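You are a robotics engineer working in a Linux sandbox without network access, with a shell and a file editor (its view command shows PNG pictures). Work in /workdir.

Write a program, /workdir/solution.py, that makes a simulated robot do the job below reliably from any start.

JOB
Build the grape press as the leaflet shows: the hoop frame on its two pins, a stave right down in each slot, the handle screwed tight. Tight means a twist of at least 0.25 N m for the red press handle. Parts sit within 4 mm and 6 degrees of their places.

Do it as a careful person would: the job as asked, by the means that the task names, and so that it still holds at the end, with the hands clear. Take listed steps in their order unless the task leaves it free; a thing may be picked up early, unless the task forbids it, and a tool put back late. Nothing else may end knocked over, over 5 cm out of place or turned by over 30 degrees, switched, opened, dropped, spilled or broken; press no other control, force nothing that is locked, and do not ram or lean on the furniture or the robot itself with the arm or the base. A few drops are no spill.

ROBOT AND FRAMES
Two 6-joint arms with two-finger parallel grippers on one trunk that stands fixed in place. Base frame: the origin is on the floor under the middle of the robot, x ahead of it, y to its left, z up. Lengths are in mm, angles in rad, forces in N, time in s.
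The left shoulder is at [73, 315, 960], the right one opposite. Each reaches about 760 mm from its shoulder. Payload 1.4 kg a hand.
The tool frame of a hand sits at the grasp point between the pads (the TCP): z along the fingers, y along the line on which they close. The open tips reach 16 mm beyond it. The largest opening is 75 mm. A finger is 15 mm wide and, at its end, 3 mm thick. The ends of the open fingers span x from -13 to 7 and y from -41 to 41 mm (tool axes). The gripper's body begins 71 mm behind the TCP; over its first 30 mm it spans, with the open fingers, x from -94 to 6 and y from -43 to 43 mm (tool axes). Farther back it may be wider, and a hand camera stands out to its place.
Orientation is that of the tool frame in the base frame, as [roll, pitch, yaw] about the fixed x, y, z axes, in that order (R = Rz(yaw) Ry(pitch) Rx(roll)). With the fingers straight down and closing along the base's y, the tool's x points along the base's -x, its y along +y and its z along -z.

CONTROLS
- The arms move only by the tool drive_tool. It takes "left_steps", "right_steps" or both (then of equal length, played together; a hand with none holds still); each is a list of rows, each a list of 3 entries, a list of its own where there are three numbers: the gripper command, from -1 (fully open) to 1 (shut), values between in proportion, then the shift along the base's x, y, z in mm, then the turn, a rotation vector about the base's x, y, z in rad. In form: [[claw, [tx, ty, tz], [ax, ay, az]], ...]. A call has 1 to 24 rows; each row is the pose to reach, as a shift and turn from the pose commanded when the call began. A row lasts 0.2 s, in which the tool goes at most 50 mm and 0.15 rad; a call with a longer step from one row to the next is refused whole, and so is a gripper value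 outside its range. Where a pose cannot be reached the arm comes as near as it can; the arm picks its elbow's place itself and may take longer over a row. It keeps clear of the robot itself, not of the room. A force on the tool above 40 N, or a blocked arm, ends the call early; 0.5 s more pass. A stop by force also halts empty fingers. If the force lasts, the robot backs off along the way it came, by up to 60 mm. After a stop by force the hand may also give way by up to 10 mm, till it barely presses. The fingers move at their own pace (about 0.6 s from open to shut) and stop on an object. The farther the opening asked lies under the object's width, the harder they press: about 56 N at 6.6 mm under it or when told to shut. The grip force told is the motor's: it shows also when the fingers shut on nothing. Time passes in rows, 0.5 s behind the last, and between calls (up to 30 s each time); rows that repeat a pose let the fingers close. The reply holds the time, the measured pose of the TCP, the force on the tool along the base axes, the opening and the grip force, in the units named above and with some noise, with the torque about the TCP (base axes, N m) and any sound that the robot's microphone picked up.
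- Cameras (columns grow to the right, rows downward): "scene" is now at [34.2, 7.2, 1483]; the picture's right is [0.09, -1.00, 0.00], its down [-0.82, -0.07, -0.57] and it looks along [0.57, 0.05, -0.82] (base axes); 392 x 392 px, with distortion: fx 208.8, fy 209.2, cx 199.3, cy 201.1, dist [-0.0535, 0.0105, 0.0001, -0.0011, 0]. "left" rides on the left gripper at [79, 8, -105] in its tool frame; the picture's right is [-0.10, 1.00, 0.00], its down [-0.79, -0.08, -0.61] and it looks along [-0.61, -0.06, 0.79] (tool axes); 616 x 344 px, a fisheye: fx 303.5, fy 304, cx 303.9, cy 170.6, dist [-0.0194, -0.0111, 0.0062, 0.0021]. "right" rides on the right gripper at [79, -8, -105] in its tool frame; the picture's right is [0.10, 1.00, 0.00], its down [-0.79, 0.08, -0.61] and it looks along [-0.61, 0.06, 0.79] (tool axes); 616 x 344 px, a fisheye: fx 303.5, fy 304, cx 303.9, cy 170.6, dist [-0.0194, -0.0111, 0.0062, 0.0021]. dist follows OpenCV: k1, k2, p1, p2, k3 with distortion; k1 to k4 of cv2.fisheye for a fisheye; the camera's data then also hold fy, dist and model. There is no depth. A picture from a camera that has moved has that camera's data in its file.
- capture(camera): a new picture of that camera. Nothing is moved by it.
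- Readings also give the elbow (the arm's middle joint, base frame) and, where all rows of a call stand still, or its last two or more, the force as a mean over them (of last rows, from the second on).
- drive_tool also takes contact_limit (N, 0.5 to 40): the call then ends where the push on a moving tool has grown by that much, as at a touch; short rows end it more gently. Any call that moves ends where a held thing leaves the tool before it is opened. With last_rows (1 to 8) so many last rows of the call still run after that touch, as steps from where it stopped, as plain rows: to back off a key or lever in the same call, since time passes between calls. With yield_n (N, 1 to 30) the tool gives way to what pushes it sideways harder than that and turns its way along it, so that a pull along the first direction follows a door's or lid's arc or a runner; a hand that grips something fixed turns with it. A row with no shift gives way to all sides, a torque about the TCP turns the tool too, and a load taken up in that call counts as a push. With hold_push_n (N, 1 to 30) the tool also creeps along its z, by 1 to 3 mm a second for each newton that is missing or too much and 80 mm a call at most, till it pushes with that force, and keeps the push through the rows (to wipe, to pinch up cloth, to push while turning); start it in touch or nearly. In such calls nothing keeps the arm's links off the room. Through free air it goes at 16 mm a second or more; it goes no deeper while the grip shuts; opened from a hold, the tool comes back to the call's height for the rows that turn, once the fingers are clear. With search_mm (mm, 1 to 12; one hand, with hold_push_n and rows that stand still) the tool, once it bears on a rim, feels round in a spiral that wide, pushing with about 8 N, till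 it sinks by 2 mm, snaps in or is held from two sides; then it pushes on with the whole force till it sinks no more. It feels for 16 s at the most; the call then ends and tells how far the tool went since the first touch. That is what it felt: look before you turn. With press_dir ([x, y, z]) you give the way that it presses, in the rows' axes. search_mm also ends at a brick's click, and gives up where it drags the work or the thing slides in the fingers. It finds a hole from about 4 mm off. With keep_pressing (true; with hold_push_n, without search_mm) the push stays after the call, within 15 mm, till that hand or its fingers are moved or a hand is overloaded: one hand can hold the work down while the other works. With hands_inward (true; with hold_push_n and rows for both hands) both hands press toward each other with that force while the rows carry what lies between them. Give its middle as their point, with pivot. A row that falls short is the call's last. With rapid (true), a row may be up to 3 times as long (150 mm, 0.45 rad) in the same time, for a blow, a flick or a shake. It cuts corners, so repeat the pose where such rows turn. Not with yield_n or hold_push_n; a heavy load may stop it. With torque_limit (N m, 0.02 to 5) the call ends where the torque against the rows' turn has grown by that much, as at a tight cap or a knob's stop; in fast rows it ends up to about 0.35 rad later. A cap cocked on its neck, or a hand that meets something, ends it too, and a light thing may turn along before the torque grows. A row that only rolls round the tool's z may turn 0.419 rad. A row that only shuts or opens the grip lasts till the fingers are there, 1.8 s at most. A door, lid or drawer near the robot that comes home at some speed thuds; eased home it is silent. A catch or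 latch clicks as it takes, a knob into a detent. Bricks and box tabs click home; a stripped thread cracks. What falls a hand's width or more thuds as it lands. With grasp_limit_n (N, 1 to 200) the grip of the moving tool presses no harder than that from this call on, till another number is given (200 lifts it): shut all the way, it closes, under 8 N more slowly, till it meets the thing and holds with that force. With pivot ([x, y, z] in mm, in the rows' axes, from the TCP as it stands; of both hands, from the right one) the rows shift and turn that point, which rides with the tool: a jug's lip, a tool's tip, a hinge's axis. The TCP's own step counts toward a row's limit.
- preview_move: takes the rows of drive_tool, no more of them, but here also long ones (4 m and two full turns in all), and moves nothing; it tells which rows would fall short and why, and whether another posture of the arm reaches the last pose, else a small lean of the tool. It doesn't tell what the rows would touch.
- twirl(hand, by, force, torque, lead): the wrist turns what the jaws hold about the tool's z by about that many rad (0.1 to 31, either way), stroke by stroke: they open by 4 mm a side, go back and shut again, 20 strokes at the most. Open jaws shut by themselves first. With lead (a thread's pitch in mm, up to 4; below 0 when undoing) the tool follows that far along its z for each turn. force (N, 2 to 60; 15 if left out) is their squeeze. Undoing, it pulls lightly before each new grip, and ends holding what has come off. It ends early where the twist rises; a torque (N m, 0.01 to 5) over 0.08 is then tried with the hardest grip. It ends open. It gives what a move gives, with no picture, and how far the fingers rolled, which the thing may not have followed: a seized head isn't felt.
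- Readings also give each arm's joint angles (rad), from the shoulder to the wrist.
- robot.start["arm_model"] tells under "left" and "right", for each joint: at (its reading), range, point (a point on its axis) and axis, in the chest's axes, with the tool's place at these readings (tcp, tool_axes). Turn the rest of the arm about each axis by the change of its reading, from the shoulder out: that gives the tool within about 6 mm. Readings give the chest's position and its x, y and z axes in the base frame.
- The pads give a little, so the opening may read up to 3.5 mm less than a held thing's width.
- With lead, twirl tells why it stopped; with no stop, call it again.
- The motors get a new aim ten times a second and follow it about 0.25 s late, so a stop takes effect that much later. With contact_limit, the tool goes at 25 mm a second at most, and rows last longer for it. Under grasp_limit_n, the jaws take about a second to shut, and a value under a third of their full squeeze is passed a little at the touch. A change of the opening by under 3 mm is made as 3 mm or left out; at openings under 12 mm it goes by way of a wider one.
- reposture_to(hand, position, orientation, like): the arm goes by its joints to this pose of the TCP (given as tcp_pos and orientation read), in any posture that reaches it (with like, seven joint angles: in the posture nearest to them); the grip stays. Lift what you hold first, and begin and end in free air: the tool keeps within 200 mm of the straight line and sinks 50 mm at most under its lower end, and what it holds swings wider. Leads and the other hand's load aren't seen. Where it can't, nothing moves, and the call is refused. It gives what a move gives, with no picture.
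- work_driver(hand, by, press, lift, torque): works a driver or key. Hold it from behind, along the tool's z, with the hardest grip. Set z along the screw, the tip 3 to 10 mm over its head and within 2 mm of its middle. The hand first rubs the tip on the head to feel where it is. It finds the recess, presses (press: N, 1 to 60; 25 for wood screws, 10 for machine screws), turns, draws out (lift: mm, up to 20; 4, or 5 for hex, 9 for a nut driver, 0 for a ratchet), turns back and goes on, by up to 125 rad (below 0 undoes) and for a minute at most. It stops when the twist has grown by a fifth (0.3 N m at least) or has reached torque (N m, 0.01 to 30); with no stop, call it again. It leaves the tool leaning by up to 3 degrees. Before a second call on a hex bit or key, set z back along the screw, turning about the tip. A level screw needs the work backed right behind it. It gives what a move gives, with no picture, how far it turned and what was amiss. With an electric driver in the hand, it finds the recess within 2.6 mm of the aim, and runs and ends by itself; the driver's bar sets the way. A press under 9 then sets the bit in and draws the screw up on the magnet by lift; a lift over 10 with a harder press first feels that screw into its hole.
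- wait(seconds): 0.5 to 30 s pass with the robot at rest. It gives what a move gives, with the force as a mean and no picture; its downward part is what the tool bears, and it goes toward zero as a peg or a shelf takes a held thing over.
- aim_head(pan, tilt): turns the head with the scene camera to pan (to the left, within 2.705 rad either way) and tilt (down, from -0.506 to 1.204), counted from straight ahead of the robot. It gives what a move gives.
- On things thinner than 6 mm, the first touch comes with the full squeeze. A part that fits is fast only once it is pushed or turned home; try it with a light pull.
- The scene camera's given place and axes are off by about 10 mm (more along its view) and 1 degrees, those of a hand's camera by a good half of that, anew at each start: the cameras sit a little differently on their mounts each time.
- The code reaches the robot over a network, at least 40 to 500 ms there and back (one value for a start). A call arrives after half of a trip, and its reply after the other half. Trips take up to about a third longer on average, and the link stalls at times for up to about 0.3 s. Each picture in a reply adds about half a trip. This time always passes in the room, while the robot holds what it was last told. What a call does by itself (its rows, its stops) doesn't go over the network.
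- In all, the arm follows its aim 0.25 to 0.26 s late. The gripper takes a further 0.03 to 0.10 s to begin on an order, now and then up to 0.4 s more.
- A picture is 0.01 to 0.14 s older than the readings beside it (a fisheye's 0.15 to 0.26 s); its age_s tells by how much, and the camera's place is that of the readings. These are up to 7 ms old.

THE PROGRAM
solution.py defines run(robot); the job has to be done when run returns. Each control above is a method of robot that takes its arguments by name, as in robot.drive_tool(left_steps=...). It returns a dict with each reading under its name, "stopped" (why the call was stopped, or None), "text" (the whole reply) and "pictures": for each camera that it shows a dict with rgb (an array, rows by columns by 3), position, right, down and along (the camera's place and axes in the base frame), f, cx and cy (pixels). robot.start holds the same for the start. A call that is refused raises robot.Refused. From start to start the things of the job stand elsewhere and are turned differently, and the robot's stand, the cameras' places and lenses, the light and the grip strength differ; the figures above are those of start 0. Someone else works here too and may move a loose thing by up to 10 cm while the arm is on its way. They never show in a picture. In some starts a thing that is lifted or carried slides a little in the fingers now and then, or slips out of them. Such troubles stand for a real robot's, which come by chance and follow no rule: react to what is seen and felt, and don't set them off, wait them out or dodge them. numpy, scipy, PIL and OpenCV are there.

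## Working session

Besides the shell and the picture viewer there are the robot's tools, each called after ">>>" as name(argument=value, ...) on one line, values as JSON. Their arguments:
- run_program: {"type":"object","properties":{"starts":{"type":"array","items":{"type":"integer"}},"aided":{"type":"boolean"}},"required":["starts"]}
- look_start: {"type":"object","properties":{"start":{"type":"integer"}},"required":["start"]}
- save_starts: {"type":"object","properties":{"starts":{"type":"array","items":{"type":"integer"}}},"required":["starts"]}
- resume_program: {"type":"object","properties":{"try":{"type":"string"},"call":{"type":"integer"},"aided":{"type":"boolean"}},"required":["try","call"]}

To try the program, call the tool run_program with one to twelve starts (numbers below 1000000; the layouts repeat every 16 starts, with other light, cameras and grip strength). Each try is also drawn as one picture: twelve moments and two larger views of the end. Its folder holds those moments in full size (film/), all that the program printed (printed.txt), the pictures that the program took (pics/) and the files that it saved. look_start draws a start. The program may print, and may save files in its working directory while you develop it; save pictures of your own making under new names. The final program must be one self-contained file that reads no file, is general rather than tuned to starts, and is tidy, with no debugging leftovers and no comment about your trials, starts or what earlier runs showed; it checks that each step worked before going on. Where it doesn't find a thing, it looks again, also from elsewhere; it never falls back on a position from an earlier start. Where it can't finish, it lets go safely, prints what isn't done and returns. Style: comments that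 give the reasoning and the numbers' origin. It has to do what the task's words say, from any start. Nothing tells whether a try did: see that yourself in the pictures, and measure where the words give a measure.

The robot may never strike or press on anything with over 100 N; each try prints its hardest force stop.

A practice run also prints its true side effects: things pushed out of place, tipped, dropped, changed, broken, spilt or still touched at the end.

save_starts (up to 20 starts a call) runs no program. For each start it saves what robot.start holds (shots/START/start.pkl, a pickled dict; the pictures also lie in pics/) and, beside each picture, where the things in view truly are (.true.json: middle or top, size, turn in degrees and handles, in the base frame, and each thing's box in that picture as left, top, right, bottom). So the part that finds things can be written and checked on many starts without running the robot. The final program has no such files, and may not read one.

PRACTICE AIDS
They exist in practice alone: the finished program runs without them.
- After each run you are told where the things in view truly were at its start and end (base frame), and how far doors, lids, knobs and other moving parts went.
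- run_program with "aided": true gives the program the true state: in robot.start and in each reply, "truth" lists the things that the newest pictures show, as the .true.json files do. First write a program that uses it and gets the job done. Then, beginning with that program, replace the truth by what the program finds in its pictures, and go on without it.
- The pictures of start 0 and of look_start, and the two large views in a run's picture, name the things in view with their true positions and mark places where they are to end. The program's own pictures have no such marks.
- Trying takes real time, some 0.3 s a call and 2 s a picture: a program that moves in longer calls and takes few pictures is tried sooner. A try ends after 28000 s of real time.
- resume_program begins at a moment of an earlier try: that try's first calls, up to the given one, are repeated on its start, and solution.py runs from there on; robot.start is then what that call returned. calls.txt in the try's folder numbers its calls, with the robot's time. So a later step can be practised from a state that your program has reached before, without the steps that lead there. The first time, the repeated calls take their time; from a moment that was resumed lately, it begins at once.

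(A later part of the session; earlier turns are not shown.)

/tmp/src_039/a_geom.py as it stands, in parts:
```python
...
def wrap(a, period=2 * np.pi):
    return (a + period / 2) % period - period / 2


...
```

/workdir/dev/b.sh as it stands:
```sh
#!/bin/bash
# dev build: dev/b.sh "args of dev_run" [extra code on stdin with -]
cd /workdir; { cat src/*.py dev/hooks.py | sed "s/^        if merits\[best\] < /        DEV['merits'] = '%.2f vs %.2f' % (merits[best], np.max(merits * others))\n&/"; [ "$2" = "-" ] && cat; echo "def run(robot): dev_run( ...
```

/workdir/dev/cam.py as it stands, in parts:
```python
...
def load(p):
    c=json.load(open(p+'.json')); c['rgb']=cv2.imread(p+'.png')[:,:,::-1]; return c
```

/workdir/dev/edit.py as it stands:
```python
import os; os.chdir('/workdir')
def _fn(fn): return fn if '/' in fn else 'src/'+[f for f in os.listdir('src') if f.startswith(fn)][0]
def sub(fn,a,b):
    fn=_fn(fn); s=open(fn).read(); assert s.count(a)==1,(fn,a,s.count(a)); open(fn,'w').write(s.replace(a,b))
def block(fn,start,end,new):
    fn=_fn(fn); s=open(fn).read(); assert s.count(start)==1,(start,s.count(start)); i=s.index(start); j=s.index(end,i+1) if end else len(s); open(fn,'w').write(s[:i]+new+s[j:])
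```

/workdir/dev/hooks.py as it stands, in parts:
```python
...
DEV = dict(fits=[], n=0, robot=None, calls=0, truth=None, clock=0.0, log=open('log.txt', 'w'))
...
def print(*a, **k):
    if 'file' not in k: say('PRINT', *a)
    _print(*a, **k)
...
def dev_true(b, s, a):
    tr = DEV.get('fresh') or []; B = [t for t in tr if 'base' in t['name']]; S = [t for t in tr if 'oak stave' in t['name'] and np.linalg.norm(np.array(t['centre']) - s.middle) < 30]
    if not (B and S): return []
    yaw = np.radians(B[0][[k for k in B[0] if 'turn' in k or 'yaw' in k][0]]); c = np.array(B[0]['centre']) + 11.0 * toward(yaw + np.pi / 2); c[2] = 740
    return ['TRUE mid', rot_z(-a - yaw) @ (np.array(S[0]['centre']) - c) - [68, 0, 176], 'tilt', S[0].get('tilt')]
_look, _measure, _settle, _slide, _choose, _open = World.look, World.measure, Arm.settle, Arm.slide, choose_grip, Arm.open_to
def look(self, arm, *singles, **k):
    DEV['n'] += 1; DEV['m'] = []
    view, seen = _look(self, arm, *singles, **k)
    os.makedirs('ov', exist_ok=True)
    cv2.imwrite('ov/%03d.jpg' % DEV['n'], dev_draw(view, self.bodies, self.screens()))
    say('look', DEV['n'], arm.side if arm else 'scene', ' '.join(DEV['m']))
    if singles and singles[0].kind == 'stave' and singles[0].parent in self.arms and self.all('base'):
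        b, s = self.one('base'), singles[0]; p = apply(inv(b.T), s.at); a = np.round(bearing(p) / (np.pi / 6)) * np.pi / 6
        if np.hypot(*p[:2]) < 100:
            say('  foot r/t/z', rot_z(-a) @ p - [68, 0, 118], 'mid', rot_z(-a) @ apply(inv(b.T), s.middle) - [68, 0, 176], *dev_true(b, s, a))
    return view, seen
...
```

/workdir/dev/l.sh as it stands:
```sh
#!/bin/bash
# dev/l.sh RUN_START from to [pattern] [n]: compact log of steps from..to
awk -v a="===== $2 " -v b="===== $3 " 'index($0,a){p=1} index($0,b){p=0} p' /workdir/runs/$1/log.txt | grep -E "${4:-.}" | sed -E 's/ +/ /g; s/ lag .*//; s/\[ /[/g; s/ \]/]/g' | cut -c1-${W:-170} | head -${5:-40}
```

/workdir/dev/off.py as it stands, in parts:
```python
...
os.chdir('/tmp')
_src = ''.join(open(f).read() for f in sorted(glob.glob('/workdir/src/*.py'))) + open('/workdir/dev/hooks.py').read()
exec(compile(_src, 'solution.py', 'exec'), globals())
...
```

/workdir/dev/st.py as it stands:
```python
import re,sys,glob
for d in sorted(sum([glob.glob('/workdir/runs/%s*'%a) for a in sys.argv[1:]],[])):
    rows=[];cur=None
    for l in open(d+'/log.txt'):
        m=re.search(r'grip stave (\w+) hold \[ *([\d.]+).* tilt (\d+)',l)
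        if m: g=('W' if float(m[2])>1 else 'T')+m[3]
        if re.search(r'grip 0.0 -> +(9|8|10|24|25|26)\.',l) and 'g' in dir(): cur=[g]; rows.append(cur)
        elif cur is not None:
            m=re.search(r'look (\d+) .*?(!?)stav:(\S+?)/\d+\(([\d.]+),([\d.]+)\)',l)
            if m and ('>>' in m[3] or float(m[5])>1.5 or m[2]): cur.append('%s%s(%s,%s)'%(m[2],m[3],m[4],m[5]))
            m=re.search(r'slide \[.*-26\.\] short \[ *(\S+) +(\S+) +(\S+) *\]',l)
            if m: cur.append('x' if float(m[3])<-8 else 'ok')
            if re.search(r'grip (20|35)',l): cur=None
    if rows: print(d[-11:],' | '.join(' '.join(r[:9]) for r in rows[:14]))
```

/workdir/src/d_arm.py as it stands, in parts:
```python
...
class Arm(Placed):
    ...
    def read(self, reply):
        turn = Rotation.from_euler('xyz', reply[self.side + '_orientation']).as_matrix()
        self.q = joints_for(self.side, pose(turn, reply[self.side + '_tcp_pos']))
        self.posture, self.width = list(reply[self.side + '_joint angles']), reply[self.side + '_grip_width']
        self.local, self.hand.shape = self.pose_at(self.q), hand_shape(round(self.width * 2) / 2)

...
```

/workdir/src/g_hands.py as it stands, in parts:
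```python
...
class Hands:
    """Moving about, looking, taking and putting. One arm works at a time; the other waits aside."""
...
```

>>> run_program(starts=[113,121,123,120,119,125,126,127,112,115,117,118])

```text
start 113: the program ran to its end; ended at 1668 s after 854 calls; force stops 0; side effects: none; picture: runs/041_start113/film.png
truly, at the start (base frame, mm): grape press base middle [658.0, 88.0, 830.0], turned -86.0 degrees; steel strainer middle [754.0, -110.0, 751.0], turned -83.0 degrees; round pressing board middle [732.0, -276.0, 755.0], turned -52.0 degrees; pressing block middle [621.0, -101.0, 749.0], turned -72.0 degrees; pressing block middle [521.0, -101.0, 749.0], turned -100.0 degrees; pressing block middle [456.0, -93.0, 749.0], turned 81.0 degrees; brass thrust collar middle [569.0, -322.0, 751.0], turned -170.0 degrees; slotted hoop frame middle [694.0, 389.0, 782.0], turned -69.0 degrees; oak stave middle [468.0, 490.0, 802.0], turned -86.0 degrees; oak stave middle [471.0, 448.0, 802.0], turned -86.0 degrees; oak stave middle [474.0, 406.0, 802.0], turned -86.0 degrees; oak stave middle [477.0, 364.0, 802.0], turned -86.0 degrees; oak stave middle [480.0, 322.0, 802.0], turned -86.0 degrees; oak stave middle [483.0, 280.0, 802.0], turned -86.0 degrees; oak stave middle [519.0, 493.0, 802.0], turned -86.0 degrees; oak stave middle [523.0, 452.0, 802.0], turned -86.0 degrees
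truly, at the end (base frame, mm): grape press base middle [540.0, 110.0, 830.0], turned -89.0 degrees; round pressing board middle [551.0, 111.0, 811.0], turned -2.0 degrees; pressing block middle [552.0, 111.0, 871.0], turned -88.0 degrees; pressing block middle [552.0, 111.0, 835.0], turned 91.0 degrees; pressing block middle [550.0, 111.0, 853.0], turned -178.0 degrees; brass thrust collar middle [550.0, 110.0, 891.0], turned -116.0 degrees; slotted hoop frame middle [551.0, 110.0, 816.0], turned -89.0 degrees; oak stave middle [553.0, 43.0, 832.0], turned -179.0 degrees; oak stave middle [611.0, 78.0, 832.0], turned -119.0 degrees; oak stave middle [609.0, 146.0, 832.0], turned -59.0 degrees; oak stave middle [584.0, 170.0, 832.0], turned 151.0 degrees; oak stave middle [550.0, 178.0, 832.0], turned 1.0 degrees; oak stave middle [493.0, 76.0, 832.0], turned -59.0 degrees; oak stave middle [586.0, 52.0, 832.0], turned -149.0 degrees; oak stave middle [619.0, 112.0, 832.0], turned -89.0 degrees; oak stave middle [516.0, 169.0, 832.0], turned -149.0 degrees
stave 8: stopped in row 5 (left hand): the held thing left the tool; the commanded pose is now the measured one
handle: the handle is not to be seen where it should be
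The press is built.

start 121: the program ran to its end; ended at 322 s after 134 calls; force stops 0; side effects: none; picture: runs/041_start121/film.png
truly, at the start (base frame, mm): grape press base middle [410.0, -409.0, 830.0], turned -135.0 degrees; steel strainer middle [376.0, -653.0, 751.0], turned 42.0 degrees; round pressing board middle [282.0, -785.0, 755.0], turned 148.0 degrees; pressing block middle [253.0, -551.0, 749.0], turned 120.0 degrees; pressing block middle [122.0, -516.0, 749.0], turned 8.0 degrees; pressing block middle [253.0, -324.0, 749.0], turned -141.0 degrees; brass thrust collar middle [183.0, -636.0, 751.0], turned -36.0 degrees; slotted hoop frame middle [642.0, -267.0, 782.0], turned -152.0 degrees; oak stave middle [588.0, -17.0, 802.0], turned -132.0 degrees; oak stave middle [560.0, -48.0, 802.0], turned -132.0 degrees; oak stave middle [532.0, -80.0, 802.0], turned -132.0 degrees; oak stave middle [504.0, -111.0, 802.0], turned -132.0 degrees; oak stave middle [476.0, -142.0, 802.0], turned -132.0 degrees; oak stave middle [448.0, -173.0, 802.0], turned -132.0 degrees; oak stave middle [627.0, -52.0, 802.0], turned -132.0 degrees; oak stave middle [599.0, -83.0, 802.0], turned -132.0 degrees
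truly, at the end (base frame, mm): grape press base middle [410.0, -409.0, 830.0], turned -135.0 degrees; steel strainer middle [416.0, -416.0, 785.0], turned 63.0 degrees; round pressing board middle [416.0, -416.0, 811.0], turned -170.0 degrees; pressing block middle [253.0, -551.0, 749.0], turned 120.0 degrees; pressing block middle [122.0, -516.0, 749.0], turned 8.0 degrees; pressing block middle [253.0, -324.0, 749.0], turned -141.0 degrees; brass thrust collar middle [183.0, -636.0, 751.0], turned -36.0 degrees; slotted hoop frame middle [642.0, -267.0, 782.0], turned -152.0 degrees; oak stave middle [588.0, -17.0, 802.0], turned -132.0 degrees; oak stave middle [560.0, -48.0, 802.0], turned -132.0 degrees; oak stave middle [532.0, -80.0, 802.0], turned -132.0 degrees; oak stave middle [504.0, -111.0, 802.0], turned -132.0 degrees; oak stave middle [476.0, -142.0, 802.0], turned -132.0 degrees; oak stave middle [448.0, -173.0, 802.0], turned -132.0 degrees; oak stave middle [627.0, -52.0, 802.0], turned -132.0 degrees; oak stave middle [599.0, -83.0, 802.0], turned -132.0 degrees
block 1: right hand out of reach, approached as far as the arm can: row 3 (row 3: the arm would meet the robot's body; short by 4.0 mm and 0.0 rad)
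block 1: right hand out of reach, approached as far as the arm can: row 3 (row 3: the arm would meet the robot's body; short by 5.0 mm and 0.0 rad)
block 1: right hand out of reach, approached as far as the arm can: row 3 (row 3: the arm would meet the robot's body; short by 4.0 mm and 0.0 rad)
block 1: right hand out of reach, approached as far as the arm can: row 3 (row 3: the arm would meet the robot's body; short by 4.0 mm and 0.0 rad)
block 1: right hand out of reach, approached as far as the arm can: row 3 (row 3: the arm would meet the robot's body; short by 5.0 mm and 0.0 rad)
block 1: right hand out of reach, approached as far as the arm can: row 3 (row 3: the arm would meet the robot's body; short by 4.0 mm and 0.0 rad)
p, arguments): job.withdraw(); raise RuntimeError('gave up ' + name)
                                                               ^^^^^^^^^^^^^^^^^^^^^^^^^^^^^^^^^^^^^
RuntimeError: gave up block 1

start 123: the program ran to its end; ended at 1693 s after 850 calls; force stops 0; side effects: none; picture: runs/041_start123/film.png
truly, at the start (base frame, mm): grape press base middle [586.0, -104.0, 830.0], turned -98.0 degrees; steel strainer middle [670.0, -305.0, 751.0], turned -90.0 degrees; round pressing board middle [757.0, -455.0, 755.0], turned 54.0 degrees; pressing block middle [554.0, -309.0, 749.0], turned -83.0 degrees; pressing block middle [498.0, -295.0, 749.0], turned -90.0 degrees; pressing block middle [420.0, -299.0, 749.0], turned 100.0 degrees; brass thrust collar middle [622.0, -464.0, 751.0], turned -73.0 degrees; slotted hoop frame middle [655.0, 157.0, 782.0], turned -95.0 degrees; oak stave middle [461.0, 312.0, 802.0], turned -93.0 degrees; oak stave middle [458.0, 270.0, 802.0], turned -93.0 degrees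; oak stave middle [456.0, 228.0, 802.0], turned -93.0 degrees; oak stave middle [454.0, 186.0, 802.0], turned -93.0 degrees; oak stave middle [452.0, 144.0, 802.0], turned -93.0 degrees; oak stave middle [450.0, 102.0, 802.0], turned -93.0 degrees; oak stave middle [512.0, 309.0, 802.0], turned -93.0 degrees; oak stave middle [510.0, 267.0, 802.0], turned -93.0 degrees
truly, at the end (base frame, mm): grape press base middle [481.0, -60.0, 830.0], turned -105.0 degrees; steel strainer middle [491.0, -62.0, 785.0], turned -59.0 degrees; round pressing board middle [491.0, -63.0, 811.0], turned 91.0 degrees; pressing block middle [493.0, -64.0, 871.0], turned 75.0 degrees; pressing block middle [491.0, -63.0, 835.0], turned -107.0 degrees; pressing block middle [492.0, -63.0, 853.0], turned 164.0 degrees; brass thrust collar middle [492.0, -64.0, 891.0], turned -22.0 degrees; slotted hoop frame middle [492.0, -62.0, 816.0], turned -105.0 degrees; oak stave middle [510.0, -127.0, 832.0], turned -165.0 degrees; oak stave middle [558.0, -79.0, 832.0], turned -104.0 degrees; oak stave middle [540.0, -14.0, 832.0], turned -44.0 degrees; oak stave middle [509.0, 3.0, 832.0], turned -14.0 degrees; oak stave middle [475.0, -128.0, 832.0], turned -15.0 degrees; oak stave middle [427.0, -80.0, 832.0], turned -75.0 degrees; oak stave middle [541.0, -110.0, 832.0], turned -135.0 degrees; oak stave middle [558.0, -44.0, 832.0], turned -75.0 degrees
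frame: stopped in row 13 (left hand): the held thing left the tool; the commanded pose is now the measured one
The press is built.

start 120: the program ran to its end; ended at 1428 s after 675 calls; force stops 0; side effects: none; picture: runs/041_start120/film.png
truly, at the start (base frame, mm): grape press base middle [584.0, 41.0, 830.0], turned -92.0 degrees; steel strainer middle [594.0, -207.0, 751.0], turned -77.0 degrees; round pressing board middle [620.0, -389.0, 755.0], turned -74.0 degrees; pressing block middle [441.0, -275.0, 749.0], turned -46.0 degrees; pressing block middle [453.0, -162.0, 749.0], turned -115.0 degrees; pressing block middle [384.0, -103.0, 749.0], turned -92.0 degrees; brass thrust collar middle [489.0, -405.0, 751.0], turned 98.0 degrees; slotted hoop frame middle [588.0, 312.0, 782.0], turned -87.0 degrees; oak stave middle [371.0, 436.0, 802.0], turned -86.0 degrees; oak stave middle [374.0, 394.0, 802.0], turned -86.0 degrees; oak stave middle [377.0, 352.0, 802.0], turned -86.0 degrees; oak stave middle [380.0, 310.0, 802.0], turned -86.0 degrees; oak stave middle [384.0, 268.0, 802.0], turned -86.0 degrees; oak stave middle [387.0, 226.0, 802.0], turned -86.0 degrees; oak stave middle [423.0, 440.0, 802.0], turned -86.0 degrees; oak stave middle [426.0, 398.0, 802.0], turned -86.0 degrees
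truly, at the end (base frame, mm): grape press base middle [436.0, 19.0, 830.0], turned -89.0 degrees; steel strainer middle [448.0, 20.0, 785.0], turned -49.0 degrees; round pressing board middle [448.0, 21.0, 811.0], turned -29.0 degrees; pressing block middle [446.0, 21.0, 853.0], turned 1.0 degrees; pressing block middle [446.0, 19.0, 835.0], turned -88.0 degrees; pressing block middle [446.0, 19.0, 871.0], turned -90.0 degrees; brass thrust collar middle [446.0, 20.0, 891.0], turned 158.0 degrees; slotted hoop frame middle [447.0, 20.0, 816.0], turned -89.0 degrees; oak stave middle [449.0, -47.0, 832.0], turned -179.0 degrees; oak stave middle [507.0, -12.0, 832.0], turned -119.0 degrees; oak stave middle [505.0, 56.0, 832.0], turned 122.0 degrees; oak stave middle [446.0, 88.0, 832.0], turned -179.0 degrees; oak stave middle [388.0, 53.0, 832.0], turned -119.0 degrees; oak stave middle [389.0, -15.0, 832.0], turned -58.0 degrees; oak stave middle [482.0, -38.0, 832.0], turned -149.0 degrees; oak stave middle [515.0, 22.0, 832.0], turned -89.0 degrees
The press is built.

start 119: the program ran to its end; ended at 1573 s after 768 calls; force stops 0; side effects: none; picture: runs/041_start119/film.png
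truly, at the start (base frame, mm): grape press base middle [408.0, 57.0, 830.0], turned -88.0 degrees; steel strainer middle [536.0, -158.0, 751.0], turned 174.0 degrees; round pressing board middle [484.0, -389.0, 755.0], turned 129.0 degrees; pressing block middle [418.0, -136.0, 749.0], turned -83.0 degrees; pressing block middle [342.0, -186.0, 749.0], turned -107.0 degrees; pressing block middle [258.0, -170.0, 749.0], turned 64.0 degrees; brass thrust collar middle [456.0, -264.0, 751.0], turned -69.0 degrees; slotted hoop frame middle [490.0, 339.0, 782.0], turned -97.0 degrees; oak stave middle [263.0, 443.0, 802.0], turned -81.0 degrees; oak stave middle [269.0, 402.0, 802.0], turned -81.0 degrees; oak stave middle [276.0, 360.0, 802.0], turned -81.0 degrees; oak stave middle [282.0, 319.0, 802.0], turned -81.0 degrees; oak stave middle [288.0, 277.0, 802.0], turned -81.0 degrees; oak stave middle [295.0, 236.0, 802.0], turned -81.0 degrees; oak stave middle [315.0, 451.0, 802.0], turned -81.0 degrees; oak stave middle [321.0, 410.0, 802.0], turned -81.0 degrees
truly, at the end (base frame, mm): grape press base middle [408.0, 57.0, 830.0], turned -88.0 degrees; round pressing board middle [419.0, 57.0, 811.0], turned 176.0 degrees; pressing block middle [418.0, 58.0, 835.0], turned -88.0 degrees; pressing block middle [418.0, 57.0, 853.0], turned 180.0 degrees; pressing block middle [418.0, 58.0, 871.0], turned 92.0 degrees; brass thrust collar middle [456.0, -264.0, 751.0], turned -69.0 degrees; slotted hoop frame middle [419.0, 58.0, 816.0], turned -88.0 degrees; oak stave middle [421.0, -10.0, 832.0], turned -178.0 degrees; oak stave middle [413.0, 535.0, 797.0], turned -79.0 degrees; oak stave middle [487.0, 60.0, 832.0], turned -88.0 degrees; oak stave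 middle [451.0, 118.0, 832.0], turned -28.0 degrees; oak stave middle [383.0, 115.0, 832.0], turned -148.0 degrees; oak stave middle [351.0, 55.0, 832.0], turned -88.0 degrees; oak stave middle [455.0, 0.0, 832.0], turned -148.0 degrees; oak stave middle [479.0, 26.0, 832.0], turned -118.0 degrees; oak stave middle [476.0, 94.0, 832.0], turned -58.0 degrees
stave 3: the stave does not go in
stave 12: no stave is to be found
stave 12: no stave is to be found
stave 12: no stave is to be found
stave 12: no stave is to be found
stave 12: no stave is to be found
stave 12: no stave is to be found
, arguments): job.withdraw(); raise RuntimeError('gave up ' + name)
                                                               ^^^^^^^^^^^^^^^^^^^^^^^^^^^^^^^^^^^^^
RuntimeError: gave up stave 12

start 125: the program ran to its end; ended at 1301 s after 677 calls; force stops 0; side effects: none; picture: runs/041_start125/film.png
truly, at the start (base frame, mm): grape press base middle [530.0, 59.0, 830.0], turned -93.0 degrees; steel strainer middle [606.0, -188.0, 751.0], turned 96.0 degrees; round pressing board middle [595.0, -357.0, 755.0], turned -180.0 degrees; pressing block middle [483.0, -143.0, 749.0], turned -92.0 degrees; pressing block middle [396.0, -157.0, 749.0], turned -73.0 degrees; pressing block middle [313.0, -83.0, 749.0], turned -95.0 degrees; brass thrust collar middle [355.0, -254.0, 751.0], turned 13.0 degrees; slotted hoop frame middle [565.0, 329.0, 782.0], turned -91.0 degrees; oak stave middle [321.0, 440.0, 802.0], turned -87.0 degrees; oak stave middle [324.0, 398.0, 802.0], turned -87.0 degrees; oak stave middle [326.0, 356.0, 802.0], turned -87.0 degrees; oak stave middle [328.0, 314.0, 802.0], turned -87.0 degrees; oak stave middle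 [331.0, 272.0, 802.0], turned -87.0 degrees; oak stave middle [333.0, 230.0, 802.0], turned -87.0 degrees; oak stave middle [373.0, 443.0, 802.0], turned -87.0 degrees; oak stave middle [375.0, 401.0, 802.0], turned -87.0 degrees
truly, at the end (base frame, mm): grape press base middle [444.0, 45.0, 830.0], turned -89.0 degrees; steel strainer middle [454.0, 45.0, 785.0], turned 132.0 degrees; round pressing board middle [454.0, 45.0, 811.0], turned -125.0 degrees; pressing block middle [454.0, 47.0, 835.0], turned -90.0 degrees; pressing block middle [455.0, 47.0, 871.0], turned -87.0 degrees; pressing block middle [454.0, 45.0, 853.0], turned 1.0 degrees; brass thrust collar middle [455.0, 46.0, 891.0], turned 55.0 degrees; slotted hoop frame middle [455.0, 46.0, 816.0], turned -89.0 degrees; oak stave middle [457.0, -23.0, 832.0], turned -179.0 degrees; oak stave middle [514.0, 13.0, 832.0], turned -119.0 degrees; oak stave middle [513.0, 81.0, 832.0], turned 121.0 degrees; oak stave middle [453.0, 114.0, 832.0], turned -179.0 degrees; oak stave middle [396.0, 79.0, 832.0], turned -119.0 degrees; oak stave middle [397.0, 11.0, 832.0], turned -59.0 degrees; oak stave middle [490.0, -12.0, 832.0], turned -149.0 degrees; oak stave middle [523.0, 47.0, 832.0], turned -88.0 degrees
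collar: stopped in row 3 (right hand): the held thing left the tool; the commanded pose is now the measured one
The press is built.

start 126: the program ran to its end; ended at 1375 s after 676 calls; force stops 0; side effects: none; picture: runs/041_start126/film.png
truly, at the start (base frame, mm): grape press base middle [432.0, 37.0, 830.0], turned -93.0 degrees; steel strainer middle [542.0, -160.0, 751.0], turned -82.0 degrees; round pressing board middle [545.0, -349.0, 755.0], turned -174.0 degrees; pressing block middle [409.0, -160.0, 749.0], turned -84.0 degrees; pressing block middle [321.0, -154.0, 749.0], turned -82.0 degrees; pressing block middle [402.0, -280.0, 749.0], turned -168.0 degrees; brass thrust collar middle [361.0, -407.0, 751.0], turned -58.0 degrees; slotted hoop frame middle [501.0, 317.0, 782.0], turned -92.0 degrees; oak stave middle [263.0, 455.0, 802.0], turned -77.0 degrees; oak stave middle [272.0, 414.0, 802.0], turned -77.0 degrees; oak stave middle [281.0, 374.0, 802.0], turned -77.0 degrees; oak stave middle [291.0, 333.0, 802.0], turned -77.0 degrees; oak stave middle [300.0, 292.0, 802.0], turned -77.0 degrees; oak stave middle [309.0, 251.0, 802.0], turned -77.0 degrees; oak stave middle [314.0, 467.0, 802.0], turned -77.0 degrees; oak stave middle [323.0, 426.0, 802.0], turned -77.0 degrees
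truly, at the end (base frame, mm): grape press base middle [432.0, 37.0, 830.0], turned -94.0 degrees; steel strainer middle [441.0, 36.0, 785.0], turned -75.0 degrees; round pressing board middle [442.0, 35.0, 811.0], turned -124.0 degrees; pressing block middle [441.0, 36.0, 835.0], turned -95.0 degrees; pressing block middle [441.0, 36.0, 853.0], turned -3.0 degrees; pressing block middle [441.0, 38.0, 871.0], turned -92.0 degrees; brass thrust collar middle [442.0, 36.0, 891.0], turned -3.0 degrees; slotted hoop frame middle [442.0, 36.0, 816.0], turned -93.0 degrees; oak stave middle [438.0, -32.0, 832.0], turned 178.0 degrees; oak stave middle [499.0, -1.0, 832.0], turned -123.0 degrees; oak stave middle [503.0, 67.0, 832.0], turned -63.0 degrees; oak stave middle [446.0, 104.0, 832.0], turned -3.0 degrees; oak stave middle [386.0, 74.0, 832.0], turned -123.0 degrees; oak stave middle [382.0, 6.0, 832.0], turned -64.0 degrees; oak stave middle [473.0, -25.0, 832.0], turned -153.0 degrees; oak stave middle [510.0, 32.0, 832.0], turned -93.0 degrees
strainer: stopped in row 6 (right hand): the held thing left the tool; the commanded pose is now the measured one
block 1: stopped in row 5 (right hand): the held thing left the tool; the commanded pose is now the measured one
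The press is built.

start 127: the program ran to its end; ended at 1499 s after 722 calls; force stops 0; side effects: none; picture: runs/041_start127/film.png
truly, at the start (base frame, mm): grape press base middle [520.0, 97.0, 830.0], turned -96.0 degrees; steel strainer middle [633.0, -109.0, 751.0], turned -96.0 degrees; round pressing board middle [665.0, -349.0, 755.0], turned 72.0 degrees; pressing block middle [552.0, -234.0, 749.0], turned -172.0 degrees; pressing block middle [496.0, -93.0, 749.0], turned -127.0 degrees; pressing block middle [389.0, -116.0, 749.0], turned -73.0 degrees; brass thrust collar middle [386.0, -243.0, 751.0], turned 110.0 degrees; slotted hoop frame middle [605.0, 374.0, 782.0], turned -96.0 degrees; oak stave middle [385.0, 529.0, 802.0], turned -88.0 degrees; oak stave middle [387.0, 487.0, 802.0], turned -88.0 degrees; oak stave middle [388.0, 445.0, 802.0], turned -88.0 degrees; oak stave middle [389.0, 403.0, 802.0], turned -88.0 degrees; oak stave middle [390.0, 361.0, 802.0], turned -88.0 degrees; oak stave middle [391.0, 319.0, 802.0], turned -88.0 degrees; oak stave middle [437.0, 530.0, 802.0], turned -88.0 degrees; oak stave middle [439.0, 488.0, 802.0], turned -88.0 degrees
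truly, at the end (base frame, mm): grape press base middle [446.0, 84.0, 830.0], turned -96.0 degrees; round pressing board middle [457.0, 84.0, 811.0], turned 110.0 degrees; pressing block middle [456.0, 84.0, 871.0], turned -95.0 degrees; pressing block middle [456.0, 83.0, 835.0], turned -95.0 degrees; pressing block middle [456.0, 84.0, 853.0], turned -5.0 degrees; brass thrust collar middle [457.0, 83.0, 891.0], turned 146.0 degrees; slotted hoop frame middle [457.0, 84.0, 816.0], turned 84.0 degrees; oak stave middle [450.0, 16.0, 832.0], turned 174.0 degrees; oak stave middle [512.0, 44.0, 832.0], turned -125.0 degrees; oak stave middle [518.0, 112.0, 832.0], turned -66.0 degrees; oak stave middle [463.0, 151.0, 832.0], turned 174.0 degrees; oak stave middle [401.0, 123.0, 832.0], turned -126.0 degrees; oak stave middle [395.0, 55.0, 832.0], turned -66.0 degrees; oak stave middle [485.0, 21.0, 832.0], turned -156.0 degrees; oak stave middle [524.0, 77.0, 832.0], turned -95.0 degrees; oak stave middle [496.0, 139.0, 832.0], turned 144.0 degrees
blocks in line: the block is askew and out of reach
tightening: the handle did not stand up to the push
The press is built.

start 112: the program ran to its end; ended at 1308 s after 705 calls; force stops 0; side effects: none; picture: runs/041_start112/film.png
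truly, at the start (base frame, mm): grape press base middle [635.0, 61.0, 830.0], turned -88.0 degrees; steel strainer middle [707.0, -171.0, 751.0], turned -100.0 degrees; round pressing board middle [751.0, -352.0, 755.0], turned 110.0 degrees; pressing block middle [510.0, -376.0, 749.0], turned 18.0 degrees; pressing block middle [412.0, 48.0, 749.0], turned -118.0 degrees; pressing block middle [496.0, -135.0, 749.0], turned 86.0 degrees; brass thrust collar middle [557.0, -173.0, 751.0], turned 102.0 degrees; slotted hoop frame middle [629.0, 327.0, 782.0], turned -104.0 degrees; oak stave middle [435.0, 449.0, 802.0], turned -93.0 degrees; oak stave middle [432.0, 407.0, 802.0], turned -93.0 degrees; oak stave middle [430.0, 365.0, 802.0], turned -93.0 degrees; oak stave middle [428.0, 323.0, 802.0], turned -93.0 degrees; oak stave middle [425.0, 281.0, 802.0], turned -93.0 degrees; oak stave middle [423.0, 239.0, 802.0], turned -93.0 degrees; oak stave middle [487.0, 446.0, 802.0], turned -93.0 degrees; oak stave middle [484.0, 404.0, 802.0], turned -93.0 degrees
truly, at the end (base frame, mm): grape press base middle [484.0, 62.0, 830.0], turned -87.0 degrees; steel strainer middle [494.0, 62.0, 785.0], turned -67.0 degrees; round pressing board middle [495.0, 62.0, 811.0], turned 150.0 degrees; pressing block middle [494.0, 62.0, 853.0], turned 0.0 degrees; pressing block middle [496.0, 62.0, 871.0], turned -88.0 degrees; pressing block middle [495.0, 63.0, 835.0], turned 92.0 degrees; brass thrust collar middle [496.0, 63.0, 891.0], turned 123.0 degrees; slotted hoop frame middle [495.0, 63.0, 816.0], turned -87.0 degrees; oak stave middle [499.0, -5.0, 832.0], turned -177.0 degrees; oak stave middle [556.0, 32.0, 832.0], turned -117.0 degrees; oak stave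 middle [552.0, 99.0, 832.0], turned 123.0 degrees; oak stave middle [492.0, 130.0, 832.0], turned -177.0 degrees; oak stave middle [435.0, 94.0, 832.0], turned -117.0 degrees; oak stave middle [438.0, 26.0, 832.0], turned -57.0 degrees; oak stave middle [532.0, 6.0, 832.0], turned -147.0 degrees; oak stave middle [563.0, 66.0, 832.0], turned -87.0 degrees
The press is built.

start 115: the program ran to its end; ended at 1936 s after 1020 calls; force stops 0; side effects: none; picture: runs/041_start115/film.png
truly, at the start (base frame, mm): grape press base middle [573.0, 50.0, 830.0], turned -92.0 degrees; steel strainer middle [632.0, -168.0, 751.0], turned -90.0 degrees; round pressing board middle [674.0, -317.0, 755.0], turned -89.0 degrees; pressing block middle [736.0, -188.0, 749.0], turned -96.0 degrees; pressing block middle [544.0, -409.0, 749.0], turned -111.0 degrees; pressing block middle [455.0, -247.0, 749.0], turned -3.0 degrees; brass thrust collar middle [522.0, -111.0, 751.0], turned -147.0 degrees; slotted hoop frame middle [664.0, 348.0, 782.0], turned -75.0 degrees; oak stave middle [413.0, 473.0, 802.0], turned -85.0 degrees; oak stave middle [417.0, 431.0, 802.0], turned -85.0 degrees; oak stave middle [420.0, 390.0, 802.0], turned -85.0 degrees; oak stave middle [424.0, 348.0, 802.0], turned -85.0 degrees; oak stave middle [427.0, 306.0, 802.0], turned -85.0 degrees; oak stave middle [431.0, 264.0, 802.0], turned -85.0 degrees; oak stave middle [465.0, 478.0, 802.0], turned -85.0 degrees; oak stave middle [469.0, 436.0, 802.0], turned -85.0 degrees
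truly, at the end (base frame, mm): grape press base middle [485.0, 53.0, 830.0], turned -92.0 degrees; round pressing board middle [495.0, 52.0, 811.0], turned -50.0 degrees; pressing block middle [497.0, 52.0, 853.0], turned 180.0 degrees; pressing block middle [497.0, 52.0, 871.0], turned 89.0 degrees; pressing block middle [495.0, 54.0, 835.0], turned 88.0 degrees; brass thrust collar middle [522.0, -111.0, 751.0], turned -147.0 degrees; slotted hoop frame middle [496.0, 54.0, 816.0], turned -92.0 degrees; oak stave middle [494.0, -15.0, 832.0], turned 179.0 degrees; oak stave middle [554.0, 17.0, 832.0], turned -122.0 degrees; oak stave middle [556.0, 85.0, 832.0], turned -62.0 degrees; oak stave middle [532.0, 111.0, 832.0], turned -31.0 degrees; oak stave middle [465.0, 113.0, 832.0], turned -152.0 degrees; oak stave middle [428.0, 56.0, 832.0], turned -92.0 degrees; oak stave middle [528.0, -6.0, 832.0], turned -153.0 degrees; oak stave middle [564.0, 52.0, 832.0], turned -92.0 degrees; oak stave middle [408.0, 543.0, 797.0], turned 108.0 degrees
stave 6: the stave does not go in
stave 6: the stave does not go in
stave 12: no stave is to be found
stave 12: no stave is to be found
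stave 12: no stave is to be found
stave 12: no stave is to be found
stave 12: no stave is to be found
stave 12: no stave is to be found
, arguments): job.withdraw(); raise RuntimeError('gave up ' + name)
                                                               ^^^^^^^^^^^^^^^^^^^^^^^^^^^^^^^^^^^^^
RuntimeError: gave up stave 12

start 117: the program ran to its end; ended at 1612 s after 776 calls; force stops 0; side effects: none; picture: runs/041_start117/film.png
truly, at the start (base frame, mm): grape press base middle [570.0, 1.0, 830.0], turned -180.0 degrees; steel strainer middle [619.0, -247.0, 751.0], turned 168.0 degrees; round pressing board middle [706.0, -440.0, 755.0], turned 52.0 degrees; pressing block middle [517.0, -194.0, 749.0], turned -92.0 degrees; pressing block middle [452.0, -208.0, 749.0], turned -85.0 degrees; pressing block middle [367.0, -199.0, 749.0], turned -76.0 degrees; brass thrust collar middle [408.0, -81.0, 751.0], turned 113.0 degrees; slotted hoop frame middle [604.0, 275.0, 782.0], turned -79.0 degrees; oak stave middle [417.0, 380.0, 802.0], turned -91.0 degrees; oak stave middle [417.0, 338.0, 802.0], turned -91.0 degrees; oak stave middle [417.0, 296.0, 802.0], turned -91.0 degrees; oak stave middle [416.0, 254.0, 802.0], turned -91.0 degrees; oak stave middle [416.0, 212.0, 802.0], turned -91.0 degrees; oak stave middle [415.0, 170.0, 802.0], turned -91.0 degrees; oak stave middle [469.0, 380.0, 802.0], turned -91.0 degrees; oak stave middle [469.0, 338.0, 802.0], turned -91.0 degrees
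truly, at the end (base frame, mm): grape press base middle [449.0, -11.0, 830.0], turned 173.0 degrees; steel strainer middle [446.0, -22.0, 785.0], turned -166.0 degrees; round pressing board middle [447.0, -21.0, 811.0], turned 92.0 degrees; pressing block middle [449.0, -21.0, 871.0], turned 174.0 degrees; pressing block middle [447.0, -22.0, 835.0], turned 172.0 degrees; pressing block middle [449.0, -24.0, 853.0], turned -96.0 degrees; brass thrust collar middle [449.0, -22.0, 891.0], turned 109.0 degrees; slotted hoop frame middle [447.0, -22.0, 816.0], turned -8.0 degrees; oak stave middle [380.0, -13.0, 832.0], turned -97.0 degrees; oak stave middle [406.0, -76.0, 832.0], turned 143.0 degrees; oak stave middle [473.0, -85.0, 832.0], turned -158.0 degrees; oak stave middle [514.0, -31.0, 832.0], turned -98.0 degrees; oak stave middle [488.0, 32.0, 832.0], turned -37.0 degrees; oak stave middle [421.0, 41.0, 832.0], turned -158.0 degrees; oak stave middle [384.0, -48.0, 832.0], turned 113.0 degrees; oak stave middle [438.0, -89.0, 832.0], turned 172.0 degrees
The press is built.

start 118: the program ran to its end; ended at 515 s after 223 calls; force stops 0; side effects: none; picture: runs/041_start118/film.png
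truly, at the start (base frame, mm): grape press base middle [479.0, 3.0, 830.0], turned -87.0 degrees; steel strainer middle [622.0, -216.0, 751.0], turned -93.0 degrees; round pressing board middle [600.0, -350.0, 755.0], turned -90.0 degrees; pressing block middle [745.0, -374.0, 749.0], turned 125.0 degrees; pressing block middle [382.0, -182.0, 749.0], turned -94.0 degrees; pressing block middle [448.0, -310.0, 749.0], turned -82.0 degrees; brass thrust collar middle [515.0, -209.0, 751.0], turned 67.0 degrees; slotted hoop frame middle [566.0, 287.0, 782.0], turned -96.0 degrees; oak stave middle [371.0, 402.0, 802.0], turned -90.0 degrees; oak stave middle [371.0, 360.0, 802.0], turned -90.0 degrees; oak stave middle [371.0, 318.0, 802.0], turned -90.0 degrees; oak stave middle [371.0, 276.0, 802.0], turned -90.0 degrees; oak stave middle [371.0, 234.0, 802.0], turned -90.0 degrees; oak stave middle [371.0, 192.0, 802.0], turned -90.0 degrees; oak stave middle [423.0, 402.0, 802.0], turned -90.0 degrees; oak stave middle [423.0, 360.0, 802.0], turned -90.0 degrees
truly, at the end (base frame, mm): grape press base middle [458.0, 10.0, 830.0], turned -89.0 degrees; steel strainer middle [468.0, 10.0, 785.0], turned -82.0 degrees; round pressing board middle [469.0, 10.0, 811.0], turned -48.0 degrees; pressing block middle [468.0, 11.0, 871.0], turned -89.0 degrees; pressing block middle [469.0, 11.0, 835.0], turned -89.0 degrees; pressing block middle [468.0, 11.0, 853.0], turned 1.0 degrees; brass thrust collar middle [515.0, -209.0, 751.0], turned 67.0 degrees; slotted hoop frame middle [566.0, 287.0, 782.0], turned -96.0 degrees; oak stave middle [371.0, 402.0, 802.0], turned -90.0 degrees; oak stave middle [371.0, 360.0, 802.0], turned -90.0 degrees; oak stave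 middle [371.0, 318.0, 802.0], turned -90.0 degrees; oak stave middle [371.0, 276.0, 802.0], turned -90.0 degrees; oak stave middle [371.0, 234.0, 802.0], turned -90.0 degrees; oak stave middle [371.0, 192.0, 802.0], turned -90.0 degrees; oak stave middle [423.0, 402.0, 802.0], turned -90.0 degrees; oak stave middle [423.0, 360.0, 802.0], turned -90.0 degrees
frame: no grip gets a frame to its place
frame: no grip gets a frame to its place
frame: no grip gets a frame to its place
frame: no grip gets a frame to its place
frame: no grip gets a frame to its place
frame: no grip gets a frame to its place
tep, arguments): job.withdraw(); raise RuntimeError('gave up ' + name)
                                                               ^^^^^^^^^^^^^^^^^^^^^^^^^^^^^^^^^^^^^
RuntimeError: gave up frame
```

```bash
cd /workdir
python dev/st.py 041 | cut -c1-330; W=200 dev/l.sh 041_start121 4 5 . 12
```

```text
41_start112 T42 ok | W42 ok | W42 ok | W42 ok | T37 ok | T31 ok | T25 ok | W25 ok | W25 ok | W25 ok | T25 ok | T31 ok
41_start113 T42 ok | W52 0.54>>0.85(5.9,0.4) ok | W47 ok | W47 0.70>>0.93(6.4,1.1) ok | W57 ok | T37 ok | T31 ok | W31 ok | W31 ok | W25 ok | W25 ok | W42 ok | W18 ok | T31 ok
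41_start115 T37 ok | W42 0.83>>0.93(2.4,1.2) x 0.84>>0.90(0.9,1.0) x x 0.61>>0.91(5.3,2.7) ok 0.79>>0.85(2.1,1.5) | W42 ok | W42 ok | W52 ok | T31 0.72>>0.79(2.0,1.6) x 0.72>>0.78(0.7,1.5) x 0.77>>0.84(1.7,2.7) 0.81>>0.92(1.2,2.5) x 0.66>>0.87(3.1,1.8) | T31 0.70>>0.78(1.8,1.7) 0.71>>0.78(0.4,1.6) x 0.74>>0.86(1.2,2.8) x 0.78>>0
41_start117 W25 x ok | T25 ok | T31 ok 0.60>>0.70(3.2,0.9) | W52 ok | W42 ok | W42 ok | W42 0.69>>0.97(3.6,3.4) ok | W52 ok | T31 0.64>>0.73(3.3,2.0) ok 0.73>>0.81(3.4,1.2) | T25 ok | W25 x x 0.71>>0.79(1.4,0.8) x x x x x | W25 ok
41_start119 W37 ok | W31 ok | W31 0.85>>0.95(2.5,2.6) x x x x 0.70>>0.78(3.2,1.9) x 0.70>>0.80(2.5,1.4) | W31 ok | W31 0.68>>0.87(4.2,1.8) 0.76>>0.92(3.0,1.7) 0.84>>0.91(2.3,1.1) 0.80>>0.87(2.6,1.6) x x x x | W37 ok | T25 ok | W31 ok | W25 ok | W18 ok | W25 ok | T25 ok
41_start120 W42 0.84>>0.93(3.1,2.3) ok | W42 ok | W37 ok | W42 ok | T31 ok | T25 ok | W37 ok | W25 ok | W18 ok | W25 ok | T25 ok | T31 0.63>>0.71(2.6,1.6) ok
41_start123 W62 0.75(6.1,2.7) 0.85(4.5,2.4) ok | W57 0.62>>0.74(2.7,2.5) x 0.43>>0.53(7.0,4.1) 0.47>>0.65(9.3,4.0) 0.73>>0.89(10.1,0.8) x 0.47>>0.54(4.9,3.4) x | W57 ok | W57 ok | W67 ok | T42 ok 0.80>>0.91(0.6,1.2) | T37 0.67>>0.74(3.3,2.0) ok 0.71>>0.78(2.6,2.0) | W37 ok | W31 0.79>>0.93(1.6,2.4) 0.68>>0.74(0.9,1.1) x ok | W31
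41_start125 W42 0.78>>0.86(5.1,2.8) 0.81>>0.88(3.5,1.9) ok | W37 ok | W37 0.74>>0.95(3.2,2.7) ok | W37 ok | T31 0.83>>0.92(2.9,0.9) ok | T25 ok | W31 0.79>>0.89(2.5,1.3) ok | W25 ok | W18 ok | W25 ok | T25 ok | T25 ok
41_start126 T31 ok | W37 ok | W31 0.77>>0.86(2.1,1.8) ok | W37 ok | W37 ok | T25 ok | T18 ok | W18 ok | W18 ok | W18 ok | T18 ok | T25 ok
41_start127 T31 ok | W37 ok | W37 ok | W37 ok | W37 0.76>>0.88(3.7,1.8) ok | T25 ok | T25 ok | W25 ok | W18 x ok | W18 ok | W31 ok | T25 ok
 143.0 c59 ===== 4 block 1
 143.0 c59 grip block right hold [0. 0. 0. 5. 34. 48.] tilt 10 turns 0 180 0.0s
 150.2 c60 settle right 1 at [250.9 -334.2 818.7] miss [-0.5 1. -1.7] [4.1 0.2 7.3]
 150.2 c61 look 14 right base:0.78/486(1.4,0.4) bloc:1.00/125(1.4,0.4)
 153.5 c62 settle right 1 at [249.7 -333.5 783.8] miss [0.4 -0.3 0.2] [2.5 1.2 -4.4]
 153.5 c63 look 15 right base:0.83/311(0.5,0.2) bloc:0.98/128(0.2,0.0)
 156.2 c64 settle right 1 at [251.5 -333.2 785.] miss [-1.1 -0.6 -1.] [0.2 1.7 -0.6]
 157.5 c65 SHORT ["right hand out of reach, approached as far as the arm can: row 3 (row 3: the arm would meet the robot's body; short by 4.0 mm and 0.0 rad)"]
 157.5 c65 PRINT block 1: right hand out of reach, approached as far as the arm can: row 3 (row 3: the arm would meet the robot's body; short by 4.0 mm and 0.0 rad)
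 169.0 c70 locate block False [682.4 -709.8] -> [682.4 -709.8] yaw 127
 169.0 c70 look 16 scene rack:0.71/1777(0.3,0.1) base:0.80/825(0.2,0.0) fram:0.54/1062(0.2,0.0) handl:0.48/149(0.2,0.0) bloc:0.77/152(0.3,0.0) bloc:0.90/166(0.1,0.0) !bloc:0.33/165(0.0,0.0) coll:0.81/
 169.0 c70 grip block right hold [0. 0. 0. 5. 34. 48.] tilt 10 turns 0 180 0.0s
```

```bash
cd /workdir; W=150 dev/l.sh 041_start119 11 12 'foot|watcher|PRINT|MISFIT|grip|-26|look' 60
```

```text
 502.4 c237 grip stave left hold [1.6 0. 0. 98. 26. 35.] tilt 31 turns 180 180 0.0s
 515.6 c241 look 60 left rack:0.90/954(0.6,0.1) base:0.60/926(0.3,0.0) stav:0.94/77(0.5,0.1)
 518.8 c243 look 61 left rack:0.89/924(0.6,0.0) base:0.59/732(0.3,0.0) stav:0.90/91(1.1,0.3)
 523.0 c245 slide [-0. -0. -26.] short [-0.2 -0.9 -1.] F [-0.1, 0.2, 1.1]
 524.4 c246 grip 0.0 -> 25.0 at [267.5 406.7 861.6]
 526.3 c248 look 62 left rack:0.90/909(0.5,0.0) base:0.61/921(0.3,0.1) stav:0.93/87(1.7,1.0)
 541.8 c252 watcher far 390 across 0.92 elev 34
 541.8 c253 look 63 left base:0.90/79(0.6,0.0) handl:0.73/60(1.9,0.3) coll:0.94/89(0.5,0.0) stav:0.91/88(2.0,0.8)
 541.8 c253 foot r/t/z [1. -2.3 5.9] mid [0.5 -2. 5.4]
 541.8 c254 look 64 right hand:0.91/98(0.0,0.0) base:0.49/1442(0.3,0.0) stav:0.85>>0.95/98(2.5,2.6)
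 541.8 c254 foot r/t/z [3.3 -2.1 5.1] mid [2.4 -2. 4.6]
 545.2 c256 look 65 left base:0.89/64(0.3,0.0) coll:0.92/89(0.3,0.0) stav:0.88/91(0.3,0.2)
 545.2 c256 foot r/t/z [1.1 0.2 11.4] mid [1. 0.2 10.9]
 545.2 c257 look 66 right hand:0.90/98(0.0,0.0) base:0.49/1441(0.1,0.0) stav:0.97/100(0.1,0.6)
 545.2 c257 foot r/t/z [1.1 0.1 11.3] mid [1.1 0.1 10.8]
 551.4 c260 slide [-0. -0. -26.] short [0.9 -0.6 -12.6] F [-1.9, 1.4, 6.2]
 551.4 c261 look 67 right hand:0.90/98(0.0,0.0) base:0.48/1440(0.1,0.0) stav:0.94/82(0.2,0.2)
 551.4 c261 foot r/t/z [1.1 0.1 -4.3] mid [0.1 0.2 -4.8]
 553.9 c263 look 68 left base:0.90/62(0.3,0.0) coll:0.94/89(0.4,0.1) stav:0.90/91(0.1,0.1)
 553.9 c263 foot r/t/z [2. -0.3 9.8] mid [1.6 -0.1 9.3]
 553.9 c264 look 69 right hand:0.90/98(0.0,0.0) base:0.50/1442(0.1,0.0) stav:0.98/98(0.4,0.2)
 553.9 c264 foot r/t/z [1.7 -0.2 9.9] mid [1.4 -0.1 9.4]
 560.0 c267 slide [-0. -0. -26.] short [0.5 -0.2 -12.5] F [-3.5, 1.8, 6.3]
 560.0 c268 look 70 right hand:0.90/98(0.0,0.0) base:0.48/1442(0.0,0.0) stav:0.95/81(0.4,0.2)
 560.0 c268 foot r/t/z [1.8 0.5 -4.4] mid [0.6 0.3 -5.]
 562.4 c270 look 71 left base:0.90/60(0.2,0.0) coll:0.96/89(0.6,0.1) stav:0.82/91(0.1,0.1)
 562.4 c270 foot r/t/z [1.8 0.2 10.2] mid [1.5 0. 9.7]
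 562.4 c271 look 72 right hand:0.90/98(0.0,0.0) base:0.48/1442(0.0,0.0) stav:0.93/100(0.5,0.2)
 562.4 c271 foot r/t/z [1.3 0.2 10.3] mid [1.2 0.1 9.8]
 568.5 c274 slide [-0. -0. -26.] short [1. -0.9 -12.7] F [-0.7, 1.5, 5.9]
 568.5 c275 look 73 right hand:0.89/98(0.0,0.0) base:0.49/1443(0.0,0.0) stav:0.95/81(0.6,0.1)
 568.5 c275 foot r/t/z [1.9 0.5 -4.3] mid [1. 0.5 -4.8]
 571.0 c277 look 74 left base:0.90/61(0.1,0.0) coll:0.89/89(0.5,0.1) stav:0.82/91(0.1,0.0)
 571.0 c277 foot r/t/z [1.8 -0.1 9.] mid [1.6 -0. 8.5]
 571.0 c278 look 75 right hand:0.89/98(0.0,0.0) base:0.49/1442(0.0,0.0) stav:0.96/98(0.3,0.2)
 571.0 c278 foot r/t/z [1.5 -0.1 9.] mid [1.5 -0. 8.5]
 577.2 c281 slide [-0. -0. -26.] short [-1.7 0.2 -12.8] F [-1.9, 1.8, 5.6]
 577.2 c282 look 76 right hand:0.89/98(0.0,0.0) base:0.49/1442(0.0,0.0) stav:0.93/88(0.9,0.2)
 577.2 c282 foot r/t/z [3. 1. -4.1] mid [1.5 0.9 -4.7]
 579.7 c284 look 77 left base:0.92/60(0.5,0.0) coll:0.90/89(0.3,0.0) stav:0.84/90(0.1,0.0)
 579.7 c284 foot r/t/z [0.4 0.8 10.8] mid [-0. 0.6 10.3]
 579.7 c285 look 78 right hand:0.90/98(0.0,0.0) base:0.50/1444(0.0,0.0) stav:0.70>>0.78/104(3.2,1.9)
 579.7 c285 foot r/t/z [-2.5 0.8 12.] mid [-1.1 0.7 11.5]
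 586.8 c289 look 79 left base:0.94/64(0.7,0.0) coll:0.89/89(0.7,0.1) stav:0.90/86(1.2,0.2)
 586.8 c289 foot r/t/z [-0. -3.3 6.2] mid [-0.1 -2.9 5.7]
 586.8 c290 look 80 right hand:0.90/98(0.0,0.0) base:0.50/1444(0.0,0.0) stav:0.96/93(0.2,0.3)
 586.8 c290 foot r/t/z [0.1 -3.3 6.1] mid [0.1 -3. 5.6]
 592.9 c293 slide [-0. -0. -26.] short [-2. 0.1 -12.6] F [-0.8, 0.7, 6.6]
 592.9 c294 look 81 right hand:0.90/98(0.0,0.0) base:0.50/1444(0.0,0.0) stav:0.92/87(1.7,0.4)
 592.9 c294 foot r/t/z [2.8 0.5 -4.3] mid [2. 0.1 -4.8]
 595.3 c296 look 82 left base:0.91/55(0.7,0.0) coll:0.93/89(0.8,0.1) stav:0.87/86(0.3,0.1)
 595.3 c296 foot r/t/z [-0.2 1.3 9.2] mid [-0.2 0.8 8.7]
 595.3 c297 look 83 right hand:0.89/98(0.0,0.0) base:0.49/1448(0.0,0.0) stav:0.70>>0.80/104(2.5,1.4)
 595.3 c297 foot r/t/z [-2.7 1.2 9.8] mid [-1.2 0.8 9.3]
 601.4 c300 slide [-0. -0. -26.] short [-0.7 0.5 -13.5] F [-1.8, 0.8, 6.4]
 601.4 c301 look 84 right hand:0.89/98(0.0,0.0) base:0.50/1450(0.0,0.0) stav:0.92/88(2.0,0.6)
 601.4 c301 foot r/t/z [2.4 1.6 -2.4] mid [1.5 1.5 -2.9]
 603.9 c303 look 85 left base:0.96/45(0.5,0.0) coll:0.93/89(0.4,0.1) stav:0.86/84(1.6,0.2)
 603.9 c303 foot r/t/z [-0.4 3. 9.5] mid [-0.4 2.9 9.]
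 603.9 c304 look 86 right hand:0.89/98(0.0,0.0) base:0.50/1455(0.0,0.0) stav:0.75/104(1.0,0.4)
```

```bash
cd /workdir; python - <<'E'
exec(open('/workdir/dev/edit.py').read())
sub('/workdir/dev/hooks.py',"'tilt', S[0].get('tilt')]","'tilt', S[0].get('tilt'), 'yaw %.0f' % wrap(S[0][[k for k in S[0] if 'turn' in k or 'yaw' in k][0]] - np.degrees(yaw + a) - 90, 180)]")
sub('/workdir/dev/hooks.py',"- [68, 0, 176], *dev_true(b, s, a))","- [68, 0, 176], 'yaw %.1f' % np.degrees(wrap(s.yaw - b.yaw - a - np.pi / 2, np.pi)), *dev_true(b, s, a))")
E
grep "===== 11 " runs/041_start119/log.txt; python - <<'E'
import json,glob
f=sorted(glob.glob('/workdir/shots/7/pics/*.true.json'))[0]; j=json.load(open(f)); j=j if isinstance(j,list) else j.get('things',j)
print([t for t in j if 'stave' in t['name']][:1])
E
dev/b.sh "resume='/workdir/runs/041_start119/ck11.pkl', last=11" - <<'E'
_en = Hands.bring_over
def bo(self, *a):
    DEV['bo'] = DEV.get('bo', 0) + 1
    if DEV['bo'] > 3: raise RuntimeError('enough')
    _en(self, *a)
Hands.bring_over = bo
E
```

```text
 502.4 c237 ===== 11 stave 3
[{'name': 'oak stave', 'centre': [263.0, 443.0, 802.0], 'size': [26.0, 10.0, 115.0], 'yaw': -81.0, 'tilt': 0, 'foot_top_z': [745.0, 860.0], 'box': [449, -1, 518, 39]}]
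```

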